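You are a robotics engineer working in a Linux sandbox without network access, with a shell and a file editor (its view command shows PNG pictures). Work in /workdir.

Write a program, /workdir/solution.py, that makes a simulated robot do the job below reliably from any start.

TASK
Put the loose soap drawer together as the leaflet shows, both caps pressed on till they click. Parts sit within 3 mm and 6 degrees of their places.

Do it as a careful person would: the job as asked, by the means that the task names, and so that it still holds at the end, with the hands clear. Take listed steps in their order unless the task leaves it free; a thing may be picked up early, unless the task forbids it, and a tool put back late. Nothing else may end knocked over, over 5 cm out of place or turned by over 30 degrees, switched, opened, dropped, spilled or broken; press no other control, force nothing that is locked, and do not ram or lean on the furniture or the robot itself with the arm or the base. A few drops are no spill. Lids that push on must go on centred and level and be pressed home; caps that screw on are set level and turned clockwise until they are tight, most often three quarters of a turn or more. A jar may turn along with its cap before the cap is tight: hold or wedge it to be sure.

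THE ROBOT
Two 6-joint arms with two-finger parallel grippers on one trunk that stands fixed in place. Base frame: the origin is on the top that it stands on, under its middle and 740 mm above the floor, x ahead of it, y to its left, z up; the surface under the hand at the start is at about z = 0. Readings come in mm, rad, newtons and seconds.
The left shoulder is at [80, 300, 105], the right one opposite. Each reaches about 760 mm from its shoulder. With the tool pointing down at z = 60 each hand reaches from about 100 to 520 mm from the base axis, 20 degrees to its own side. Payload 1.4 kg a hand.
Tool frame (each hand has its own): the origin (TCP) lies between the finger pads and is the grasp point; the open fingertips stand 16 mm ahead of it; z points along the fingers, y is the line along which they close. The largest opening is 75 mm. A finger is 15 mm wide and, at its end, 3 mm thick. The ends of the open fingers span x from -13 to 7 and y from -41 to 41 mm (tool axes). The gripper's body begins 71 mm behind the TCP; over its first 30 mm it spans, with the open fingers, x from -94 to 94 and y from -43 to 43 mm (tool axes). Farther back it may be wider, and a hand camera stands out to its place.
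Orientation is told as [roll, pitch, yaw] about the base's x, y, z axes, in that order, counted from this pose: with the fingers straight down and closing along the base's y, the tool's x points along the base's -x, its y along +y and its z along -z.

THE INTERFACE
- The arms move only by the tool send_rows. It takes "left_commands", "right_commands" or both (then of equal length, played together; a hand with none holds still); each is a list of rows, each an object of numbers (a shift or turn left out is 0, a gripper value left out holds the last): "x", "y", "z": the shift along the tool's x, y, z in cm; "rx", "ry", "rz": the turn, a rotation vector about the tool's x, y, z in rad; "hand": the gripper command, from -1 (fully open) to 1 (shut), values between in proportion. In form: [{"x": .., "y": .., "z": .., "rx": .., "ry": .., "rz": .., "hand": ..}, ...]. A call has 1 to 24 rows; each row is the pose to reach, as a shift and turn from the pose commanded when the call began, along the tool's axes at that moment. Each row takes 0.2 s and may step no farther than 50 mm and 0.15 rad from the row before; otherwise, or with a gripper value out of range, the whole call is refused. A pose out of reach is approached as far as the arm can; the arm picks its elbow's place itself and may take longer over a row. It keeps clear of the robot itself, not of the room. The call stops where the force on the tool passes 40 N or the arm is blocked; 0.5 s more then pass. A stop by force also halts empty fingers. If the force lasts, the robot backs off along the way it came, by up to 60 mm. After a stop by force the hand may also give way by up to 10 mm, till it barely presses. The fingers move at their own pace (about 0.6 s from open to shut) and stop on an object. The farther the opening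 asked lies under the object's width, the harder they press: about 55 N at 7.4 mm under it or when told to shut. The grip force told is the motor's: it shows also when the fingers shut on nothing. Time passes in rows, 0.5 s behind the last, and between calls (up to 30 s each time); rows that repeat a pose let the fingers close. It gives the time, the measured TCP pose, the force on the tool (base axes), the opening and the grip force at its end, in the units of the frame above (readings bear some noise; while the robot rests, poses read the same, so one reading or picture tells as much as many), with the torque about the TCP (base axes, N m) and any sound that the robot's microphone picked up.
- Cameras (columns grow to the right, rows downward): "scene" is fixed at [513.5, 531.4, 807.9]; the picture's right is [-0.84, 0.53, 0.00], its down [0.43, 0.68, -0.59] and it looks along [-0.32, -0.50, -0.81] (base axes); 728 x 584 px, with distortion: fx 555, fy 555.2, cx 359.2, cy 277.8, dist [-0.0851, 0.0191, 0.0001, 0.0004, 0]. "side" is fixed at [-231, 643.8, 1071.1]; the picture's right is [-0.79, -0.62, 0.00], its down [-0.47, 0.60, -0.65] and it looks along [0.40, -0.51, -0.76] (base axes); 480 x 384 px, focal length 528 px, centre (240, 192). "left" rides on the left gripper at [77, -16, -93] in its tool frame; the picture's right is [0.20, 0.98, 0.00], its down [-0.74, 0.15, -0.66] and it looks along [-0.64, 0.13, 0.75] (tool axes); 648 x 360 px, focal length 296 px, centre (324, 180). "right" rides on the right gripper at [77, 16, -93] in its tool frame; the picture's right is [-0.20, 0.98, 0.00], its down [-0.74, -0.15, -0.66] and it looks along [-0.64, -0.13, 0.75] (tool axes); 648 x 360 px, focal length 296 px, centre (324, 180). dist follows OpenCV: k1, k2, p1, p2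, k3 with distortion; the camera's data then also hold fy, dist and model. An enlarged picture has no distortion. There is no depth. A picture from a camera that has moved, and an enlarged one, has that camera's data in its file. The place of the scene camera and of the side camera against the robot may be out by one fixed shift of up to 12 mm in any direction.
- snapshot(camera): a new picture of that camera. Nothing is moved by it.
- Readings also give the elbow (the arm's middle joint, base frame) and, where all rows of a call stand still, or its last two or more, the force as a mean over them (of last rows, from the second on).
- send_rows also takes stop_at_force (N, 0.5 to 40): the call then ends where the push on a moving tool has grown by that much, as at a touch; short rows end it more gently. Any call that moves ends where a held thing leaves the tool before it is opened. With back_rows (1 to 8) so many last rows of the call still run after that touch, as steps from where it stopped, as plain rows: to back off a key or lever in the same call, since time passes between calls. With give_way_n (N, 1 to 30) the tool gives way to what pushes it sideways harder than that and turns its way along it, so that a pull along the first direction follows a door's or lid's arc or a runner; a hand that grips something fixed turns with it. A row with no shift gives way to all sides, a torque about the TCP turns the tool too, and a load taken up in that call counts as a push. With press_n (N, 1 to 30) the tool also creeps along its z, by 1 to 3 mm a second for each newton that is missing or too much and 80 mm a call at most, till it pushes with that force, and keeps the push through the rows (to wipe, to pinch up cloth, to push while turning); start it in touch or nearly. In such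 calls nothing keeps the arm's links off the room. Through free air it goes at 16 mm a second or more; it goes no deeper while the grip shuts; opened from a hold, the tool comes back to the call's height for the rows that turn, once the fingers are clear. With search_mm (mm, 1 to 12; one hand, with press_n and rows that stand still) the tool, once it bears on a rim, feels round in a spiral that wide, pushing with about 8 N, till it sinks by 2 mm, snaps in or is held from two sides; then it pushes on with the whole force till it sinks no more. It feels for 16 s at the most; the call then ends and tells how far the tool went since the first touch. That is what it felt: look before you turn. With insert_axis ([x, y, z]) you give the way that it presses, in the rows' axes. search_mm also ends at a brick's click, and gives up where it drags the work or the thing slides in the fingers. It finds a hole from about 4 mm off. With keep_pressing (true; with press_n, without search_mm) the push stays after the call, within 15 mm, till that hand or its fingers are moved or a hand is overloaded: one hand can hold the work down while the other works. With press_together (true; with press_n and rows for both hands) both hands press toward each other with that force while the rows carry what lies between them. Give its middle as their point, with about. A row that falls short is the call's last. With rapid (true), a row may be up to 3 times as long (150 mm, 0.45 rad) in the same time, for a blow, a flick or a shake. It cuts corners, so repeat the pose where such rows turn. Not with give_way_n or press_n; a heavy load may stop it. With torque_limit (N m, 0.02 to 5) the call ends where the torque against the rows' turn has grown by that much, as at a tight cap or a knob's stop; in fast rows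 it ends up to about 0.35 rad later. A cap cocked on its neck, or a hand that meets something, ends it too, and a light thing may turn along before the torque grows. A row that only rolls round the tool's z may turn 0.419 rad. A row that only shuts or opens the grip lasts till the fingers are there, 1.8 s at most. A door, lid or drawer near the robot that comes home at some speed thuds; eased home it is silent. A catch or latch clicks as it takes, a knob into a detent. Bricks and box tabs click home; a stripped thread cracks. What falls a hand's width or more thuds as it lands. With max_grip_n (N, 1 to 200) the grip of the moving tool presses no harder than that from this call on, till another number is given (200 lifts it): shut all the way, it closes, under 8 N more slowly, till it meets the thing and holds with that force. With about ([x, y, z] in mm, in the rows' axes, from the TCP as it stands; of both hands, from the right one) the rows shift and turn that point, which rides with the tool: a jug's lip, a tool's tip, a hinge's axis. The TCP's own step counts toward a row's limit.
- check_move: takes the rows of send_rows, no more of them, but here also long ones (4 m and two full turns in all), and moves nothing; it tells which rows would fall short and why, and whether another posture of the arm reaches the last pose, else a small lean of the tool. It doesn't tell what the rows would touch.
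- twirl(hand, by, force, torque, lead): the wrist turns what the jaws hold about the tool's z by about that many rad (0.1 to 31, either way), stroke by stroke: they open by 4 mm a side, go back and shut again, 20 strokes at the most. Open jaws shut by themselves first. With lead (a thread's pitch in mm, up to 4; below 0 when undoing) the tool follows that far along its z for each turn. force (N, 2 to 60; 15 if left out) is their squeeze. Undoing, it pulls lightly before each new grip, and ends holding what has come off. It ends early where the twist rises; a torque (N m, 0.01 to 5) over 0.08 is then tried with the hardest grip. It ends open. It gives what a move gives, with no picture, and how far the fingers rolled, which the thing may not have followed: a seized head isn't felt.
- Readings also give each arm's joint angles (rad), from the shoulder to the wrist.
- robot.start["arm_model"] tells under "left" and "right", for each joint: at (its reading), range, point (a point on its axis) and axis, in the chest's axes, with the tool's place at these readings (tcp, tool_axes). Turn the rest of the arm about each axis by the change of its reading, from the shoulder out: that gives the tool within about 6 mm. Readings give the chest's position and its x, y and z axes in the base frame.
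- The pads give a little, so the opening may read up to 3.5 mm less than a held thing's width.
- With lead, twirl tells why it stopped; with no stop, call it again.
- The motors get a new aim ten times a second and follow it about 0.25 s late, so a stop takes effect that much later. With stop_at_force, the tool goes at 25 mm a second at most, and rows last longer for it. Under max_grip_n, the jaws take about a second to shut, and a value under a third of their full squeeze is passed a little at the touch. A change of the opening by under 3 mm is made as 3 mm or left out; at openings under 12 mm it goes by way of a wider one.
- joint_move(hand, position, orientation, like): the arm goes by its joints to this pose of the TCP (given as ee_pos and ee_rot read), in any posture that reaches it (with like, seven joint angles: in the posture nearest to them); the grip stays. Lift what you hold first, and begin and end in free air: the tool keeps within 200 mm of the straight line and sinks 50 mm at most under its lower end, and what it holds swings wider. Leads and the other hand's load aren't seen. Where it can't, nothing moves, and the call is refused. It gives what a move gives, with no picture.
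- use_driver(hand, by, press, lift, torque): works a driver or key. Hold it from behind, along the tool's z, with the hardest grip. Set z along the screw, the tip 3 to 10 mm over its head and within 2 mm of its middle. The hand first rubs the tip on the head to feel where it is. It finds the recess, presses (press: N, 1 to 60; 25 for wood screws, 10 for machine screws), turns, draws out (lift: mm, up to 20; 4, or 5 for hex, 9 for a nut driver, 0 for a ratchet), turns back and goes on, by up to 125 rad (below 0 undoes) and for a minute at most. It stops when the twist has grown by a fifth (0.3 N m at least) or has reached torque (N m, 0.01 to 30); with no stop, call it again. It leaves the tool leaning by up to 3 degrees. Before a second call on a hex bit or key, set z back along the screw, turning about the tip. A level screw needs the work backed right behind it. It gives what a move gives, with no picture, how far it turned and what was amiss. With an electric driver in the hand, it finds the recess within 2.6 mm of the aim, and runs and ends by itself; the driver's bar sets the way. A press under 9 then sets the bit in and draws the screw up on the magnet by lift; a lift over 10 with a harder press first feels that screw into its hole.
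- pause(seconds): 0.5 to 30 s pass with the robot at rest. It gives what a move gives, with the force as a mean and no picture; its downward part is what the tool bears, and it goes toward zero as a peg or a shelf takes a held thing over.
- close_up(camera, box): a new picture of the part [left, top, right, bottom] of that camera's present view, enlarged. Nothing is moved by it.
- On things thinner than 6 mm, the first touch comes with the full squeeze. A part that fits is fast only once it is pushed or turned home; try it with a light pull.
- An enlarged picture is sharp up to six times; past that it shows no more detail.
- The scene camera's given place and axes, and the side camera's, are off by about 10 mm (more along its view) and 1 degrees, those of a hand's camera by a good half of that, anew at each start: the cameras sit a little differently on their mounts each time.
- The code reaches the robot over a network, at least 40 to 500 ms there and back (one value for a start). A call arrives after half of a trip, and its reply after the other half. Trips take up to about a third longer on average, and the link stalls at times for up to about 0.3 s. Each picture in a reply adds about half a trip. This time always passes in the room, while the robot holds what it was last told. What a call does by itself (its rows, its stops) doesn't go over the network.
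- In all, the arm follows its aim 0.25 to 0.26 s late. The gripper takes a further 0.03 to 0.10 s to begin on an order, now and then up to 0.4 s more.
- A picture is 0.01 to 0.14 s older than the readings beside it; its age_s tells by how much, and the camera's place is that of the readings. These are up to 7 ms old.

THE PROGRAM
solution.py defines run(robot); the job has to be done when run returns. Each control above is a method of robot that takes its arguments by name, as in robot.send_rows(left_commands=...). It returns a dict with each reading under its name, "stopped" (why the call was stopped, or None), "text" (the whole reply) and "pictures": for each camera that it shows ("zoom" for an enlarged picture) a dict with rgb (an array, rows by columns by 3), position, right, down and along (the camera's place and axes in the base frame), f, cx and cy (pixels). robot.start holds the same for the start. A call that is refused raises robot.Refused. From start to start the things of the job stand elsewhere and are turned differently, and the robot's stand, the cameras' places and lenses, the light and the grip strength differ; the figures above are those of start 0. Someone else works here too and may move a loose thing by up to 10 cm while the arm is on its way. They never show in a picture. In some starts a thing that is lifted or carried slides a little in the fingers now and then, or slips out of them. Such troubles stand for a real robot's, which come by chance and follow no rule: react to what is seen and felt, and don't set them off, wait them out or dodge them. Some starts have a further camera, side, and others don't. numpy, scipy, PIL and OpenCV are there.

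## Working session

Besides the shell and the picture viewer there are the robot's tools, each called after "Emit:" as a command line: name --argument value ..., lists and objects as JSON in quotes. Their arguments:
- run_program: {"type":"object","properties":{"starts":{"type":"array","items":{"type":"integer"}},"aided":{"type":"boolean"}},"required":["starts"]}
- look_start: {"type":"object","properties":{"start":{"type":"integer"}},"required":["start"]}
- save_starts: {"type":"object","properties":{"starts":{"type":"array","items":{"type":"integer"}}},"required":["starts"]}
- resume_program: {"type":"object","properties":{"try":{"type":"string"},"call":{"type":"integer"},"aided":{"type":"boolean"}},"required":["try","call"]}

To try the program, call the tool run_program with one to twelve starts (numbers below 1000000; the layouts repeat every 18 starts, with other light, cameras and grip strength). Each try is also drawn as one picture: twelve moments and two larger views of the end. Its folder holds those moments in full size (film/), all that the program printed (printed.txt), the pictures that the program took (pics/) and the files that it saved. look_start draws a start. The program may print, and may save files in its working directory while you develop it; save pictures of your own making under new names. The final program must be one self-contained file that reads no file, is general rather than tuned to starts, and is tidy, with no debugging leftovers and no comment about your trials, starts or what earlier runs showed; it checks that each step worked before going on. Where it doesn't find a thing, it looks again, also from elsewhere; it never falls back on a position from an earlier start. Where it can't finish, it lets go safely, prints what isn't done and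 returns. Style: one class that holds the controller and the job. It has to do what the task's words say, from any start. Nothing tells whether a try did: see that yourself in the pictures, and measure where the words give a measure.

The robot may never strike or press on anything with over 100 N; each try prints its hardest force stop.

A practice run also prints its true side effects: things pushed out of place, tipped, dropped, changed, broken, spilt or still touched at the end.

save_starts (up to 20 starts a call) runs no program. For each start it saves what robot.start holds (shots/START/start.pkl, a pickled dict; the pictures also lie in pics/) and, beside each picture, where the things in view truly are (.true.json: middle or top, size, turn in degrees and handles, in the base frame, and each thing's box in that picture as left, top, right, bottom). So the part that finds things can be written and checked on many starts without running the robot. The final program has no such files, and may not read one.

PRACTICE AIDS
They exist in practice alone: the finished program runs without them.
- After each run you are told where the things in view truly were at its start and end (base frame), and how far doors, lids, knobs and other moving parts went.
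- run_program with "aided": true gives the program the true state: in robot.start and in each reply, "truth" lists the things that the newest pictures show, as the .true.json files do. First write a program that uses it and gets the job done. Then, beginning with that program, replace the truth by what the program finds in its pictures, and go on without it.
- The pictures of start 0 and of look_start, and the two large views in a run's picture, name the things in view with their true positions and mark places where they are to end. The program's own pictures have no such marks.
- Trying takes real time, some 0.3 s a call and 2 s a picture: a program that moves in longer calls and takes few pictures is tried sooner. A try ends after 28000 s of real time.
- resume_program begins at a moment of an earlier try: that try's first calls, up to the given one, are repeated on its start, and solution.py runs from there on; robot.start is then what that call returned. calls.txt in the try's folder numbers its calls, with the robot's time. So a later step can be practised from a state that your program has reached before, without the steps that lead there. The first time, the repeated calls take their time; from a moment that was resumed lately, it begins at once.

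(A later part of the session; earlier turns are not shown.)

```bash
cd /workdir; cat src/d_arm.py src/b_shapes.py; cat dev/tail_log.py dev/ld.py dev/ed.py dev/b.sh dev/tail_a.py
```

```text
# ---------------------------------------------------------------- the arm
# Joints are counted alike on both arms: swivel, shoulder, elbow, wrist pitch, wrist yaw, roll.

OUTSET, UPPER_ARM, FOREARM, KINK, DROP = 20.0, 264.0, 252.2, 0.2401, 74.0
WRIST = np.array([-44.0, 0.0, -166.3])
LIMITS = np.array([[-2.3, -1.536, 0.55, -1.536, -1.45, -2.059], [2.3, 2.059, 3.0, 1.536, 1.45, 2.059]])
JOINT_AXES = np.array([EZ, EY, EY, EY, EX, EZ])
JOINT_STEPS = np.array([0 * EZ, OUTSET * EX, UPPER_ARM * EZ, FOREARM * (turn(-KINK * EY) @ EZ), -DROP * EZ, 0 * EZ])
FINGERTIP, WIDEST = 16.0, 75.0


def droop(arm, angles):
    """How far the joints give under the arm's weight, which their readings do not show."""
    pitch = angles[..., 1:4].sum(-1) - np.pi
    give = np.zeros(angles.shape)
    give[..., 1], give[..., 3] = 0.005 * np.sin(angles[..., 1]), -0.010 * np.sin(pitch)
    give[..., 4] = -0.0085 * np.sin(angles[..., 4]) * np.cos(pitch)
    return arm.soft * give


def joints_for(arm, tool):
    """The joint readings that bring the tool to these poses; not numbers where the arm is too short."""
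    tool = inverse(arm.base) @ tool
    x, y, z = np.moveaxis(tool[..., :3, :3] @ WRIST + tool[..., :3, 3], -1, 0)
    swivel = np.arctan2(y, x)
    m = turn(-swivel[..., None] * EZ) @ tool[..., :3, :3] @ DOWN
    pitch = np.arctan2(m[..., 0, 2], m[..., 2, 2])
    out, up = np.hypot(x, y) - OUTSET + DROP * np.sin(pitch), z + DROP * np.cos(pitch)
    cosine = (out ** 2 + up ** 2 - UPPER_ARM ** 2 - FOREARM ** 2) / (2 * UPPER_ARM * FOREARM)
    bend = np.arccos(np.where(np.abs(cosine) < 1, cosine, np.nan))
    shoulder = np.arctan2(out, up) - np.arctan2(FOREARM * np.sin(bend), UPPER_ARM + FOREARM * np.cos(bend))
    angles = np.stack([swivel, shoulder, bend + KINK, pitch + np.pi - shoulder - bend - KINK,
                       np.arcsin(np.clip(-m[..., 1, 2], -1, 1)), np.arctan2(m[..., 1, 0], m[..., 1, 1])], -1)
    return angles - droop(arm, angles) - arm.offsets


def leeway(joints):
    """Angle to the nearest joint limit; below zero where a pose is out of reach."""
    return np.nan_to_num(np.minimum(joints - LIMITS[0], LIMITS[1] - joints).min(-1), nan=-1.0)


def links(arm, joints):
    """Frames of the six links and, last, of the tool."""
    angles = joints + arm.offsets + droop(arm, joints + arm.offsets) - [0, 0, 0, np.pi, 0, 0]
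    frame, frames = arm.base, []
    for index, (axis, step) in enumerate(zip(JOINT_AXES, JOINT_STEPS)):
        frame = frame @ pose(step, turn(angles[..., index, None] * axis))
        frames.append(frame)
    return np.stack(frames + [frame @ pose(-DOWN @ WRIST, DOWN)], -3)


def tool_at(arm, joints):
    return links(arm, joints)[..., -1, :, :]


def finger_shape(side):
    """A finger whose pad lies in the tool's plane y = 0."""
    def piece(*levels):
        return hull([(x, side * y, z) for z, back, inner, outer in levels for x in (back, 6.8) for y in (inner, outer)])
    tip, knee, flare, root = (16, -5.2, 0, 2.7), (-11, -28.7, 0.5, 7.5), (-38, -54, 2.6, 18.6), (-52, -90, 2.6, 26)
    return shape("black", [piece(tip, knee), piece(knee, flare)],
                 plain=[piece(flare, root), box(-97, 7, side * 2.6, side * 26, -71, -52)])


def camera_shape(side):
    stalk = hull([(x, y + dy, z + dz) for x, y, z in ((-20, 0, -122), (72, 17 * side, -108))
                  for dy in (-5, 5) for dz in (-5, 5)])
    return shape("black", [stalk, box(70, 100, 17 * side - 14, 17 * side + 14, -120, -92)])


def beads(*lines):
    """Balls (place and radius) strung along lines, each given as its two ends and a count."""
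    return np.vstack([np.linspace(a, b, count) for a, b, count in lines])


def finger_balls():
    near = [((x0, y0, 16, 0), (x1, y1, -11, 0), 7) for x0, x1 in ((6.8, 6.8), (0.8, -11), (-5.2, -28.7))
            for y0, y1 in ((0, 0.5), (2.7, 7.5))]
    far = [((x0, y0, -16, 1.5), (x1, y1, -40, 2.5), 5) for x0, x1 in ((6, 6), (-12, -24), (-33, -56))
           for y0, y1 in ((2, 5), (9, 18))]
    return beads(*near, *far, ((-64, 8, -50, 6), (-92, 8, -57, 6), 4), ((-64, 20, -50, 7), (-92, 20, -58, 8), 4),
                 ((0, 16, -57, 13), (-48, 16, -57, 13), 4))


def palm_balls(side):
    return beads(*[((-5, y, -78, 17), (-85, y, -78, 17), 4) for y in (-32, 0, 32)],
                 ((-44, 0, -110, 36), (-44, 0, -170, 38), 3), ((0, 3 * side, -119, 11), (84, 17 * side, -106, 11), 6),
                 ((84, 17 * side, -105, 27), (84, 17 * side, -105, 27), 1))


FINGERS, FINGER_BALLS = {side: finger_shape(side) for side in (1, -1)}, finger_balls()
PALM = shape("black", [box(-97, 7, -43, 43, -88, -66), rod(-44, 0, 29, -195, -88), box(-94, -70, -16, 16, -108, -88)])
CAMERAS = {"left": camera_shape(-1), "right": camera_shape(1)}
PALM_BALLS = {"left": palm_balls(-1), "right": palm_balls(1)}
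LINKS = [shape("white", [solid]) for solid in (rod(5, 0, 48, -105, 40), rod(0, 0, 40, -35, 300),
                                               box(-92, 35, -36, 36, -35, 275), box(-35, 78, -36, 36, -106, 35))]
LINK_BALLS = {1: beads(((0, 0, 130, 42), (0, 0, 264, 50), 3)), 2: beads(((-45, 0, 45, 50), (-60, 0, 245, 46), 5)),
              3: beads(((20, 0, -30, 48), (45, 0, -74, 44), 2))}


def gripper_bodies(hand, tool, width):
    """The two fingers, the palm and the camera."""
    fingers = [body("finger", form, tool @ pose(side * width / 2 * EY)) for side, form in FINGERS.items()]
    return fingers + [body("palm", PALM, tool), body("camera", CAMERAS[hand], tool)]


def arm_bodies(arm, joints, width):
    frames = links(arm, joints)
    return gripper_bodies(arm.hand, frames[-1], width) + [body("link", *link) for link in zip(LINKS, frames)]


def placed(frames, balls):
    points = apply(frames, balls[..., :3])
    return np.concatenate([points, np.broadcast_to(balls[..., 3:], points.shape[:-1] + (1,))], -1)


def gripper_balls(hand, tools, width):
    gap = np.multiply.outer(np.asarray(width) / 2, [0, 1, 0, 0])[..., None, :]
    return np.concatenate([placed(tools, (FINGER_BALLS + gap) * [1, side, 1, 1]) for side in (1, -1)]
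                          + [placed(tools, PALM_BALLS[hand])], -2)


def arm_balls(arm, joints, width, load=np.zeros((0, 4))):
    """Balls that fill the moving arm and the load in its tool frame."""
    frames = np.moveaxis(links(arm, joints), -3, 0)
    return np.concatenate([gripper_balls(arm.hand, frames[-1], width), placed(frames[-1], load)]
                          + [placed(frames[index], balls) for index, balls in LINK_BALLS.items()], -2)


def clearance(balls, bodies, most=10.0):
    """The least gap between each set of balls and the bodies, up to the given most."""
    points, radii = balls[..., :3].reshape(-1, 3).astype(np.float32), balls[..., 3].ravel()
    least = np.full(len(points), float(most))
    for thing in bodies if len(points) else ():
        form, back = thing.form, inverse(thing.pose).astype(np.float32)
        x, y, z = np.abs(back[:3, :3] @ points.T + (back[:3, 3] - form.middle).astype(np.float32)[:, None])
        half = (form.high - form.low) / 2
        near = np.flatnonzero(np.maximum(np.maximum(x - half[0], y - half[1]), z - half[2]) < radii + most)
        if len(near):
            least[near] = np.minimum(least[near], gaps(form.solids, apply(back, points[near])) - radii[near])
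    return least.reshape(balls.shape[:-1]).min(-1)


# ---------------------------------------------------------------- calibration of an arm by its camera

ARM_DOUBT = np.r_[7.0, 7.0, 3.5, np.radians([0.6, 0.6, 1.6, 0.8, 1.2, 3.5, 1.2, 3.0]), [0.5] * 3, [0.008] * 3]
ARM_PLAY = spread(0.7, 0.2)


def erring(arm, errors):
    """The arm with a shift of its starting place, a lean of its foot, offsets of its joints and of its camera."""
    guess = Record(base=pose(rotation=turn(np.r_[errors[3:5], 0])), offsets=errors[5:11], soft=True,
                   mount=nudged(pose(), errors[11:]) @ arm.seen_mount)
    guess.base[:3, 3] = tool_at(arm.nominal, arm.first)[:3, 3] + errors[:3] - tool_at(guess, arm.first)[:3, 3]
    return guess


def steps_to(frames, goals):
    turns = goals[..., :3, :3] @ np.swapaxes(frames[..., :3, :3], -1, -2)
    return np.concatenate([goals[..., :3, 3] - frames[..., :3, 3],
                           (turns[..., [2, 0, 1], [1, 2, 0]] - turns[..., [1, 2, 0], [2, 0, 1]]) / 2], -1)


def camera_rates(arm, joints):
    """The camera's poses at these readings, and how they change with the arm's errors."""
    tries = arm.errors + np.vstack([np.zeros(len(ARM_DOUBT)), 1e-4 * np.eye(len(ARM_DOUBT))])
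    guesses = [erring(arm, errors) for errors in tries]
    frames = np.array([tool_at(guess, joints) @ guess.mount for guess in guesses])
    return frames[0], np.moveaxis(steps_to(frames[0], frames[1:]), 0, -1) / 1e-4


def calibrate(arm):
    """Fits the arm's errors to all the places where its camera has been found."""
    firm = np.diag(ARM_DOUBT ** -2.0)
    arm.doubt = np.linalg.inv(firm)
    if arm.sightings:
        joints, found, left = (np.array(column) for column in zip(*arm.sightings))
        sure = np.linalg.inv(left + ARM_PLAY)
        for slack in (400, 60, 12, 12):
            frames, rates = camera_rates(arm, joints)
            miss = steps_to(frames, found)
            trust = sure / (1 + np.einsum("ni,nij,nj->n", miss, sure, miss) / slack)[:, None, None]
            arm.doubt = np.linalg.inv(firm + np.einsum("nia,nij,njb->ab", rates, trust, rates))
            arm.errors = arm.errors + arm.doubt @ (np.einsum("nia,nij,nj->a", rates, trust, miss) - firm @ arm.errors)
    vars(arm).update(vars(erring(arm, arm.errors)))


def expected_camera(arm, joints):
    frame, rate = camera_rates(arm, joints)
    return body(arm.hand, None, frame, rate @ arm.doubt @ rate.T + 2 * ARM_PLAY)
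# ---------------------------------------------------------------- the kit
# Millimetres. The drawer's frame has its origin under the drawer's middle, x toward its back and z up.
# Each part's frame has its origin at its foot and lies parallel to the drawer's when the part is seated.

def pair(x0, x1, y0, y1, z0, z1, bevel=0.3, x=None, y=None):
    """Two boxes, mirrored about the given x or y and counted from there."""
    if x is not None:
        return [box(x + side * x0, x + side * x1, y0, y1, z0, z1, bevel) for side in (1, -1)]
    return [box(x0, x1, y + side * y0, y + side * y1, z0, z1, bevel) for side in (1, -1)]


def tray(length, width, wall, foot, floor, top):
    return [*pair(-length, length, width - wall, width, foot, top, y=0),
            *pair(length - wall, length, wall - width, width - wall, foot, top, x=0),
            box(wall - length, length - wall, wall - width, width - wall, foot, floor)]


def plate(length, width):
    """A divider's wall with the lead-in at its foot."""
    return [hull([(x * (length - cut), y * (width - cut), z)
                  for x in (1, -1) for y in (1, -1) for z, cut in ((0, 1.4), (1.5, 0), (55, 0))])]


def bored(radius, height, bore, ends, groove=None):
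    marks = [ring_edge(0, 0, height * (up > 0), bore, up, flat=True) for up in ends]
    return [rod(0, 0, radius, 0, height)], marks + ([ring_edge(0, 0, groove, radius)] if groove else [])


def kit_shapes():
    flange = hull([(x, y, z) for y in (-82, 82) for x, z in
                   ((-95, 0), (-92, 0), (-92, 57.8), (-93.5, 60), (-94.5, 60), (-95, 57.8))])
    drawer = [flange, box(92, 95, -75, 75, 0, 60), *pair(-92, 92, 72, 75, 0, 60, y=0), box(-92, 92, -72, 72, 0, 4),
              *pair(-92, -87, 2.25, 5.35, 4, 52.3, 0.1, y=-12), *pair(87, 92, 2.25, 5.35, 4, 52.3, 0.1, y=-12),
              *pair(2.25, 5.35, -72, -67, 4, 52.3, 0.1, x=-22), *pair(2.25, 5.35, 67, 72, 4, 52.3, 0.1, x=50),
              rod(-30, 32, 4, 4, 50, 1.5), rod(75, 32, 8, 4, 38, 0.6), rod(75, 32, 4, 38, 47, 1.5)]
    clips = [*pair(-62, -38, 75.3, 87.7, 0, 10, 2, y=0), *pair(58, 82, 75.3, 87.7, 0, 10, 2, y=0),
             box(95.5, 107.7, -30, 30, 0, 10, 2), *pair(-26, 14, 2.3, 8.6, 0, 12, 1, y=145),
             *pair(2.3, 8.6, 230, 270, 0, 12, 1, x=50), *pair(2.3, 8.6, 230, 270, 0, 12, 1, x=-30),
             *pair(7.5, 13.6, -270, -170, 0, 12, 1, x=90)]
    long, short, gate = plate(91.6, 2), plate(2, 28.6), plate(2, 40.5)
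    ribs = pair(2.2, 5.4, 2, 7, 2.7, 48, 0.1, x=50) + pair(2.2, 5.4, -7, -2, 2.7, 48, 0.1, x=-22)
    cup = tray(53.2, 26.2, 3, 1.4, 4.3, 40) + [box(-22, -16, -14, 14, 4.3, 54, 1), rod(25, 0, 8, 4.3, 12, 0.6),
                                               rod(25, 0, 5, 12, 36, 1.5)]
    panel = [box(-14, 0, -88, 88, 0, 70, 2.5), box(0, 2.8, -70, 70, 60, 63),
             *pair(0, 3.8, 82.6, 88, 5.5, 56.3, y=0), *pair(3.8, 7, 77, 88, 5.5, 56.3, y=0)]
    sieve = [box(-28.7, 28.7, -26.3, 26.3, 1, 5.2, 0.5), rod(0, 0, 6, 5.2, 52)]
    sheet = hull([(x, y, z) for y in (-210, 210) for x, z in ((-96, 1), (-94, 0), (41, 264), (39, 265))])
    prop = hull([(x, y, z) for y in (-200, 200) for x, z in ((-93, 0), (96, 0), (39, 255))])
    return {"table": shape("wood", [box(-100, 800, -700, 700, -40, 0)]),
            "mast": shape("black", [rod(0, 0, 50, 0, 110), rod(0, 0, 24, 110, 900)]),
            "leaflet": shape("white", [sheet], plain=[prop], bulk=[prop]),
            "drawer": shape("white", drawer),
            "board": shape("grey", [box(-145, 125, -330, 330, -12, 0, 1.5)]),
            "clips": shape("black", clips),
            "long divider": shape("purple", long + ribs, bulk=long),
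            "liquid gate": shape("blue", gate),
            "short divider": shape("purple", short),
            "softener cup": shape("pink", cup, plain=[box(-52, 52, -25, 25, 0, 1.4)],
                                  bulk=[box(-53.2, 53.2, -26.2, 26.2, 0, 40)]),
            "siphon cap": shape("blue", *bored(9.5, 42, 5.5, [-1], 26)),
            "prewash sieve": shape("teal", sieve, plain=[box(-27.7, 27.7, -25.3, 25.3, 0, 1)], bulk=sieve),
            "release catch": shape("green", *bored(9, 20, 4.5, [-1], 11)),
            "level float": shape("red", *bored(12, 22.2, 5.4, [-1, 1])),
            "front panel": shape("white", panel, bulk=panel[:1])}


SHAPES = kit_shapes()
import pickle, time, os, traceback
np.set_printoptions(precision=2,suppress=True,linewidth=200)
LOG=Record(depth=0,n=0,job=None,save=True)
def _draw(seen,things,scene):
    im=np.clip(seen.rgb,0,255).astype(np.uint8).copy()
    for t in things:
        l=outline(seen,t,scene,pitch=6,most=1500)
        if len(l.index)<3: continue
        for p in l.pixel:
            q=np.round(p).astype(int); im[q[1],q[0]:q[0]+2]=(255,255,0) if t is things[0] else (255,0,0)
    return cv2.resize(im,(648,int(648*im.shape[0]/im.shape[1])))
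def _mont(I,name):
    if not I: return
    h=max(i.shape[0] for i in I); I=[np.pad(i,((0,h-i.shape[0]),(0,0),(0,0))) for i in I]
    while len(I)%2: I.append(0*I[0])
    cv2.imwrite(name,np.vstack([np.hstack(I[k:k+2]) for k in range(0,len(I),2)])[:,:,::-1],[cv2.IMWRITE_JPEG_QUALITY,88])
_print=print; _out=open('log.txt','w')
def P(*a): _print(f"{LOG.job.reply['clock']:6.1f}#{LOG.calls}"+' '*LOG.depth,*a,flush=True,file=_out)
def print(*a):
    P('SETBACK' if isinstance(a[0],Exception) else 'PRINT',*a); _print(f"{LOG.job.reply['clock']:.0f}",str(a[0])[:70]) if LOG.said<8 else 0; LOG.said+=1
LOG.said=0
def dump(name,*things):
    def pack(x):
        if isinstance(x,list): return [pack(y) for y in x]
        if isinstance(x,Record) and hasattr(x,'rgb'): return Record(**{**vars(x),'rgb':x.rgb.astype(np.float16)})
        return x
    pickle.dump(pack(list(things)),open(name+'.pkl','wb'))
def D(job,F):
    F=inverse(job.world['drawer'].pose)@F; return f"{F[:3,3].round(1)}{np.degrees(turn_vector(F)).round(1)}"
def wrap(name,before=None,after=None):
    f=getattr(SoapDrawerJob,name)
    def g(self,*a,**k):
        if before: before(self,*a,**k)
        LOG.depth+=1
        try: r=f(self,*a,**k)
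        except Setback as e:
            LOG.depth-=1
            if name=='measure': _m(self,None,*a,**k)
            raise
        LOG.depth-=1
        if after: after(self,r,*a,**k)
        return r
    setattr(SoapDrawerJob,name,g)
def _m(job,r,item,views,doubt,marks):
    t=job.world[item.name]; LOG.n+=1
    P(f'm{LOG.n}',''.join(v.camera.name[:2]+' ' for v in views),f'{t.score:.2f}/{t.count}','moved',r and round(r,1),D(job,t.pose),[round(float(getattr(v.camera,"score",0)),2) for v in views])
    if r is None: dump(f'm{LOG.n}',item.name,views,doubt,marks,job.world)
    if LOG.save: _mont([_draw(v,[t]+marks,job.scene()) for v in views],f'm{LOG.n}.jpg')
wrap('measure',None,_m)
wrap('best_way',None,lambda j,r,item,*a: P('way',item.name,r.arm.hand,r.step.__name__,f'{r.cost:.1f}',r.details[1] if len(r.details)==2 else ''))
wrap('take',lambda j,arm,item,grip,w: P('take',arm.hand,item.name,grip[:3,3].round(),grip[:3,2],w),lambda j,r,arm,*a: P('got',arm.width))
for _n in ('insert','set_down','hand_over','lower','push','let_go','press','get_clear'):
    wrap(_n,(lambda n: lambda j,*a,**k: P(n))(_n)); getattr(SoapDrawerJob,_n).__name__=_n
wrap('inspect',None,lambda j,r,item: P('inspected',item.name,D(j,j.world[item.name].pose),round(j.world[item.name].score,2),np.round(j.world[item.name].lead)))
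wrap('forget',lambda j,item: P('forget',item.name))
wrap('look_about',lambda j,v,l,lap: P('look_about',[i.name for i in j.missing()]))
def _g(j,r,arm,goal,*a,**k):
    s=step_to(j.tool(arm),goal)
    if LOG.glides or r: P('glide',arm.hand[0],s[:3].round(1),np.degrees(s[3:]).round(1),'F',np.array(j.reply[arm.hand+'_contact_force']),D(j,j.world[arm.held.item.name].pose) if arm.held else '',k or '',(j.reply['stopped'] or '')[:70])
wrap('glide',None,_g)
_ident=identify
def identify(item,views,known,frames):
    r=_ident(item,views,known,frames)
    if len(views)<7 and LOG.save:
        LOG.n+=1; P(f'i{LOG.n}',item.name,f'{r.score:.2f}/{r.count} lead {r.lead:.0f}'); _mont([_draw(v,[r],known+[r]) for v in views],f'm{LOG.n}.jpg')
    return r
class Counted:
    def __init__(s,r): s.r=r; s.start=r.start; s.Refused=r.Refused; LOG.calls=0; s.keys=set(r.start)
    def __getattr__(s,n):
        f=getattr(s.r,n)
        def g(**k):
            out=f(**k); LOG.calls+=1
            new=[l for l in out['text'].splitlines() if not l.startswith(('clock','left','right','chest','stopped','truth','picture','zoom')) and l.strip()]
            if new and n=='send_rows': P('TEXT',new[:3])
            return out
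        return g
def checkpoint(job,name):
    d={k:v for k,v in vars(job).items() if k not in('robot','reply','parts','pictures')}
    d['items']=[{k:getattr(p,k) for k in('setbacks','last','clicked','presses')} for p in job.parts]; d['calls']=LOG.calls
    pickle.dump(d,open(name+'.pkl','wb'))
wrap('assemble',lambda j,item: checkpoint(j,'ck_'+item.name.split()[0]))
wrap('survey',None,lambda j,r: P('surveyed',[(i.name[:6],round(float(j.world[i.name].score),2)) for i in j.parts if i.name in j.world]))
LOG.glides=True
wrap('sits',None,lambda j,r,item: r and P('SITS',item.name,D(j,j.world[item.name].pose)))
_travel=SoapDrawerJob.travel
def travel(self,arm,goal,*a,**k):
    try: return _travel(self,arm,goal,*a,**k)
    except Setback as e: P('travel',arm.hand,e,goal,arm.joints,[l for l in self.reply['text'].splitlines() if not l.startswith(('clock','left_','right_','chest'))]); raise
SoapDrawerJob.travel=travel
wrap('glance',None,lambda j,r,arm: P('glance',arm.hand[0],f'{r.camera.score:.2f}/{r.camera.count}',np.round(step_to(tool_at(arm,arm.joints),j.tool(arm))[:3],1)))
wrap('misfit',None,lambda j,r,item: r[1]<20 and P('misfit',item.name,np.round(r,1)))
wrap('find_parts',lambda j,views: dump(f'fp{LOG.calls}',views,j.world))
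wrap('best_way',lambda j,item,*a: checkpoint(j,f'bw{LOG.calls}'))
def begin(robot):
    LOG.job=job=SoapDrawerJob(Counted(robot)); return job
import sys,pickle,glob,time; sys.path.insert(0,'/workdir/dev')
from lib import *
import lib
np.set_printoptions(precision=2,suppress=True,linewidth=220)
def load(f):
    x=pickle.load(open(f,'rb'))
    def up(x):
        if isinstance(x,list): [up(y) for y in x]
        elif isinstance(x,Record) and hasattr(x,'rgb'): x.rgb=x.rgb.astype(np.float32)
    up(x); return x
def draw(seen,things,scene,w=648):
    im=np.clip(seen.rgb,0,255).astype(np.uint8).copy()
    for t in things:
        l=outline(seen,t,scene,pitch=6,most=1500)
        if len(l.index)<3: continue
        for p in l.pixel:
            q=np.round(p).astype(int); im[q[1],q[0]:q[0]+2]=(255,255,0) if t is things[0] else (255,0,0)
    return cv2.resize(im,(w,int(w*im.shape[0]/im.shape[1])))
def mont(I,name,c=2):
    h=max(i.shape[0] for i in I); I=[np.pad(i,((0,h-i.shape[0]),(0,0),(0,0))) for i in I]
    while len(I)%c: I.append(0*I[0])
    cv2.imwrite(name,np.vstack([np.hstack(I[k:k+c]) for k in range(0,len(I),c)])[:,:,::-1],[cv2.IMWRITE_JPEG_QUALITY,88])
def D(world,F):
    F=inverse(world['drawer'].pose)@F; return f"{F[:3,3].round(1)}{np.degrees(turn_vector(F)).round(1)}"
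def sub(f,*pairs):
    s=open(f).read()
    for a,b in zip(pairs[::2],pairs[1::2]):
        assert a in s,(f,a)
        s=s.replace(a,b)
    open(f,'w').write(s)
def cut(f,a,b,new):
    s=open(f).read(); i=s.index(a); j=s.index(b,i) if b else len(s); open(f,'w').write(s[:i]+new+s[j:])
#!/bin/bash
cd /workdir; cat dev/tail_log.py dev/tail_$1.py > /tmp/tail.py; dev/build.sh; cp dev/lib.py /tmp/lib.py; dev/build.sh /tmp/tail.py; cp /tmp/lib.py dev/lib.py
def run(robot):
    job=begin(robot)
    try: job.run()
    except Exception: P(traceback.format_exc()); _print(traceback.format_exc()[-500:])
    _print('seated',len(job.seated),'cpu',round(time.process_time()))
```

```bash
cd /workdir; ls runs/017_start3 | head -30; grep -n -i "travel\|fell short" runs/017_start3/log.txt | head -20 | cut -c1-700
```

```text
bw120.pkl
bw130.pkl
bw164.pkl
bw176.pkl
bw204.pkl
bw215.pkl
bw34.pkl
bw43.pkl
bw499.pkl
bw509.pkl
bw542.pkl
bw562.pkl
bw606.pkl
bw608.pkl
bw609.pkl
bw610.pkl
bw611.pkl
bw73.pkl
bw83.pkl
calls.txt
ck_level.pkl
ck_liquid.pkl
ck_long.pkl
ck_prewash.pkl
ck_release.pkl
ck_short.pkl
ck_siphon.pkl
ck_softener.pkl
film
film.png
424:1303.2#586   travel left the left arm fell short [-0.63 -0.3   2.35  1.31 -0.13 -0.83] [-0.75 -0.26  2.32  1.34  0.06  0.09] ["left hand out of reach, approached as far as the arm can: row 11 (row 11: the arm would meet the robot's body; short by 3.0 mm and 0.122 rad)", "left joints allow a turn about the tool's z of: [0.0, -2.094]"]
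425:1303.2#586  SETBACK the left arm fell short
428:1311.6#591   travel left the left arm fell short [-0.74 -0.29  2.34  1.39 -0.14 -1.5 ] [-0.7  -0.32  2.34  1.32  0.05  0.1 ] ["left joints allow a turn about the tool's z of: [0.0, -2.094]"]
429:1311.6#591  SETBACK the left arm fell short
432:1320.1#596   travel left the left arm fell short [-0.65 -0.22  2.31  1.42 -0.16 -1.64] [-0.62 -0.39  2.36  1.3   0.05  0.12] ["left joints allow a turn about the tool's z of: [0.0, -1.92]"]
433:1320.1#596  SETBACK the left arm fell short
436:1328.9#600   travel left the left arm fell short [-0.45 -0.28  2.33  1.33 -0.19 -0.81] [-0.47 -0.29  2.34  1.31 -0.04  0.06] ["left hand out of reach, approached as far as the arm can: row 10 (row 10: the arm would meet the robot's body; short by 2.0 mm and 0.14 rad)", "left joints allow a turn about the tool's z of: [0.0, -1.92]"]
437:1328.9#600  SETBACK the left arm fell short
445:1343.7#608   travel left the left arm fell short [-0.17 -0.76  2.49  1.43 -0.35 -1.74] [-0.57 -0.33  2.33  1.42  0.02  0.12] ["left joints allow a turn about the tool's z of: [0.0, 0.0]"]
446:1343.7#608  SETBACK the left arm fell short
450:1346.9#609   travel left the left arm fell short [-0.24 -0.64  2.47  1.27  0.    0.69] [-0.39 -0.5   2.4   1.32  0.02  0.44] ["left hand out of reach, approached as far as the arm can: row 8 (row 8: the arm would meet the robot's body; short by 5.0 mm and 0.14 rad)", "left joints allow a turn about the tool's z of: [0.349, 0.0]"]
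451:1346.9#609  SETBACK the left arm fell short
455:1348.8#610   travel left the left arm fell short [-0.24 -0.63  2.48  1.25  0.    0.69] [-0.39 -0.5   2.4   1.32  0.02  0.44] ["left hand out of reach, approached as far as the arm can: row 2 (row 2: the arm would meet the robot's body; short by 3.0 mm and 0.105 rad)", "left joints allow a turn about the tool's z of: [0.349, 0.0]"]
456:1348.8#610  SETBACK the left arm fell short
460:1350.4#611   travel left the left arm fell short [-0.17 -0.76  2.49  1.43 -0.35 -1.74] [-0.39 -0.5   2.4   1.32  0.02  0.44] ["left hand out of reach, approached as far as the arm can: row 1 (row 1: the arm would meet the robot's body; short by 5.0 mm and 0.052 rad)", "left joints allow a turn about the tool's z of: [0.349, 0.0]"]
461:1350.4#611  SETBACK the left arm fell short
471:1362.6#619   travel left the left arm fell short [-0.36 -0.72  2.49  1.37 -0.31 -1.48] [-0.53 -0.38  2.35  1.3  -0.01  0.09] ["left hand out of reach, approached as far as the arm can: row 4 (row 4: the arm would meet the robot's body; short by 5.0 mm and 0.14 rad)", "left joints allow a turn about the tool's z of: [0.0, -1.92]"]
472:1362.6#619  SETBACK the left arm fell short
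475:1369.1#623   travel left the left arm fell short [-0.3  -0.41  2.39  1.4  -0.29 -1.69] [-0.32 -0.25  2.35  1.27 -0.08  0.05] ["left hand out of reach, approached as far as the arm can: row 4 (row 4: the arm would meet the robot's body; short by 4.0 mm and 0.122 rad)", "left joints allow a turn about the tool's z of: [0.0, -1.92]"]
476:1369.1#623  SETBACK the left arm fell short
```

```bash
cd /workdir; grep -h "travel" runs/01[5-7]_start*/log.txt | cut -c1-330; grep -h "TEXT" runs/017_start*/log.txt | sed 's/.*TEXT//' | cut -c1-160 | sed 's/[0-9.]\+/N/g' | sort | uniq -c | sort -rn | head -20
```

```text
 140.3#79   travel left the liquid gate has slipped from the left hand [-0.61  0.6   0.98  1.37 -0.28 -0.97] [-0.34  0.19  1.53  1.29 -0.31 -1.26] ["left joints allow a turn about the tool's z of: [0.698, -3.491]", 'stopped in row 5 (left hand): the held thing left the tool; the commanded pose is now the measured one']
1303.2#586   travel left the left arm fell short [-0.63 -0.3   2.35  1.31 -0.13 -0.83] [-0.75 -0.26  2.32  1.34  0.06  0.09] ["left hand out of reach, approached as far as the arm can: row 11 (row 11: the arm would meet the robot's body; short by 3.0 mm and 0.122 rad)", "left joints allow a turn about the tool's z of: [0.0, -2.0
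1311.6#591   travel left the left arm fell short [-0.74 -0.29  2.34  1.39 -0.14 -1.5 ] [-0.7  -0.32  2.34  1.32  0.05  0.1 ] ["left joints allow a turn about the tool's z of: [0.0, -2.094]"]
1320.1#596   travel left the left arm fell short [-0.65 -0.22  2.31  1.42 -0.16 -1.64] [-0.62 -0.39  2.36  1.3   0.05  0.12] ["left joints allow a turn about the tool's z of: [0.0, -1.92]"]
1328.9#600   travel left the left arm fell short [-0.45 -0.28  2.33  1.33 -0.19 -0.81] [-0.47 -0.29  2.34  1.31 -0.04  0.06] ["left hand out of reach, approached as far as the arm can: row 10 (row 10: the arm would meet the robot's body; short by 2.0 mm and 0.14 rad)", "left joints allow a turn about the tool's z of: [0.0, -1.92
1343.7#608   travel left the left arm fell short [-0.17 -0.76  2.49  1.43 -0.35 -1.74] [-0.57 -0.33  2.33  1.42  0.02  0.12] ["left joints allow a turn about the tool's z of: [0.0, 0.0]"]
1346.9#609   travel left the left arm fell short [-0.24 -0.64  2.47  1.27  0.    0.69] [-0.39 -0.5   2.4   1.32  0.02  0.44] ["left hand out of reach, approached as far as the arm can: row 8 (row 8: the arm would meet the robot's body; short by 5.0 mm and 0.14 rad)", "left joints allow a turn about the tool's z of: [0.349, 0.0]"
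1348.8#610   travel left the left arm fell short [-0.24 -0.63  2.48  1.25  0.    0.69] [-0.39 -0.5   2.4   1.32  0.02  0.44] ["left hand out of reach, approached as far as the arm can: row 2 (row 2: the arm would meet the robot's body; short by 3.0 mm and 0.105 rad)", "left joints allow a turn about the tool's z of: [0.349, 0.0]
1350.4#611   travel left the left arm fell short [-0.17 -0.76  2.49  1.43 -0.35 -1.74] [-0.39 -0.5   2.4   1.32  0.02  0.44] ["left hand out of reach, approached as far as the arm can: row 1 (row 1: the arm would meet the robot's body; short by 5.0 mm and 0.052 rad)", "left joints allow a turn about the tool's z of: [0.349, 0.0]
1362.6#619   travel left the left arm fell short [-0.36 -0.72  2.49  1.37 -0.31 -1.48] [-0.53 -0.38  2.35  1.3  -0.01  0.09] ["left hand out of reach, approached as far as the arm can: row 4 (row 4: the arm would meet the robot's body; short by 5.0 mm and 0.14 rad)", "left joints allow a turn about the tool's z of: [0.0, -1.92]"
1369.1#623   travel left the left arm fell short [-0.3  -0.41  2.39  1.4  -0.29 -1.69] [-0.32 -0.25  2.35  1.27 -0.08  0.05] ["left hand out of reach, approached as far as the arm can: row 4 (row 4: the arm would meet the robot's body; short by 4.0 mm and 0.122 rad)", "left joints allow a turn about the tool's z of: [0.0, -1.92]
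 239.2#145   travel right the right arm fell short [ 0.28 -0.77  2.45  1.01  0.3   1.56] [-0.07 -0.69  2.45  0.98  0.57  0.04] ["right hand out of reach, approached as far as the arm can: row 4 (row 4: the arm would meet the robot's body; short by 4.0 mm and 0.105 rad)", "right joints allow a turn about the tool's z of: [1.92, 0
 551.7#340   travel left the left arm fell short [-0.36 -0.28  2.41  1.21 -0.62 -0.76] [-0.28 -0.13  2.29  1.23 -0.73 -0.36] ["left hand out of reach, approached as far as the arm can: row 1 (row 1: the arm would meet the robot's body; short by 6.0 mm and 0.07 rad)", "left joints allow a turn about the tool's z of: [0.0, -2.269]
 553.0#341   travel left the left arm fell short [ 0.12 -0.02  2.52  1.24 -0.73 -0.85] [-0.28 -0.13  2.29  1.23 -0.73 -0.36] ["left hand out of reach, approached as far as the arm can: row 1 (row 1: the arm would meet the robot's body; short by 8.0 mm and 0.017 rad)", "left joints allow a turn about the tool's z of: [0.0, -2.269
 554.1#342   travel left the left arm fell short [-0.26 -0.14  2.4   1.25 -0.65 -0.74] [-0.28 -0.13  2.29  1.23 -0.73 -0.36] ["left hand out of reach, approached as far as the arm can: row 1 (row 1: the arm would meet the robot's body; short by 7.0 mm and 0.035 rad)", "left joints allow a turn about the tool's z of: [0.0, -2.269
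 555.2#343   travel left the left arm fell short [-0.22 -0.4   2.5   1.2  -0.64 -0.58] [-0.28 -0.13  2.29  1.23 -0.73 -0.36] ["left hand out of reach, approached as far as the arm can: row 1 (row 1: the arm would meet the robot's body; short by 4.0 mm and 0.035 rad)", "left joints allow a turn about the tool's z of: [0.0, -2.269
 556.5#344   travel left the left arm fell short [-0.68 -0.34  2.38  1.21 -0.53 -1.19] [-0.28 -0.13  2.29  1.23 -0.73 -0.37] ["left hand out of reach, approached as far as the arm can: row 2 (row 2: the arm would meet the robot's body; short by 5.0 mm and 0.105 rad)", "left joints allow a turn about the tool's z of: [0.0, -2.269
 557.6#345   travel left the left arm fell short [-0.18 -0.25  2.49  1.18 -0.64 -0.44] [-0.28 -0.13  2.29  1.23 -0.73 -0.37] ["left hand out of reach, approached as far as the arm can: row 1 (row 1: the arm would meet the robot's body; short by 6.0 mm and 0.017 rad)", "left joints allow a turn about the tool's z of: [0.0, -2.269
 558.7#346   travel left the left arm fell short [-0.16 -0.01  2.39  1.24 -0.68 -0.64] [-0.28 -0.13  2.29  1.23 -0.73 -0.37] ["left hand out of reach, approached as far as the arm can: row 1 (row 1: the arm would meet the robot's body; short by 8.0 mm and 0.035 rad)", "left joints allow a turn about the tool's z of: [0.0, -2.269
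 559.9#347   travel left the left arm fell short [-0.21 -0.51  2.51  1.26 -0.66 -0.8 ] [-0.28 -0.13  2.29  1.23 -0.73 -0.37] ["left hand out of reach, approached as far as the arm can: row 1 (row 1: the arm would meet the robot's body; short by 3.0 mm and 0.035 rad)", "left joints allow a turn about the tool's z of: [0.0, -2.269
 561.0#348   travel left the left arm fell short [ 0.05 -0.61  2.65  1.23 -0.75 -0.64] [-0.28 -0.13  2.29  1.23 -0.73 -0.37] ["left hand out of reach, approached as far as the arm can: row 1 (row 1: the arm would meet the robot's body; short by 5.0 mm and 0.035 rad)", "left joints allow a turn about the tool's z of: [0.0, -2.269
 562.1#349   travel left the left arm fell short [-0.17 -0.13  2.42  1.28 -0.7  -0.91] [-0.28 -0.13  2.29  1.23 -0.73 -0.37] ["left hand out of reach, approached as far as the arm can: row 1 (row 1: the arm would meet the robot's body; short by 9.0 mm and 0.035 rad)", "left joints allow a turn about the tool's z of: [0.0, -2.269
 563.2#350   travel left the left arm fell short [-0.36 -0.17  2.39  1.16 -0.56 -0.3 ] [-0.28 -0.13  2.29  1.23 -0.73 -0.37] ["left hand out of reach, approached as far as the arm can: row 1 (row 1: the arm would meet the robot's body; short by 5.0 mm and 0.017 rad)", "left joints allow a turn about the tool's z of: [0.0, -2.269
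      4  ['heard: snap']
```

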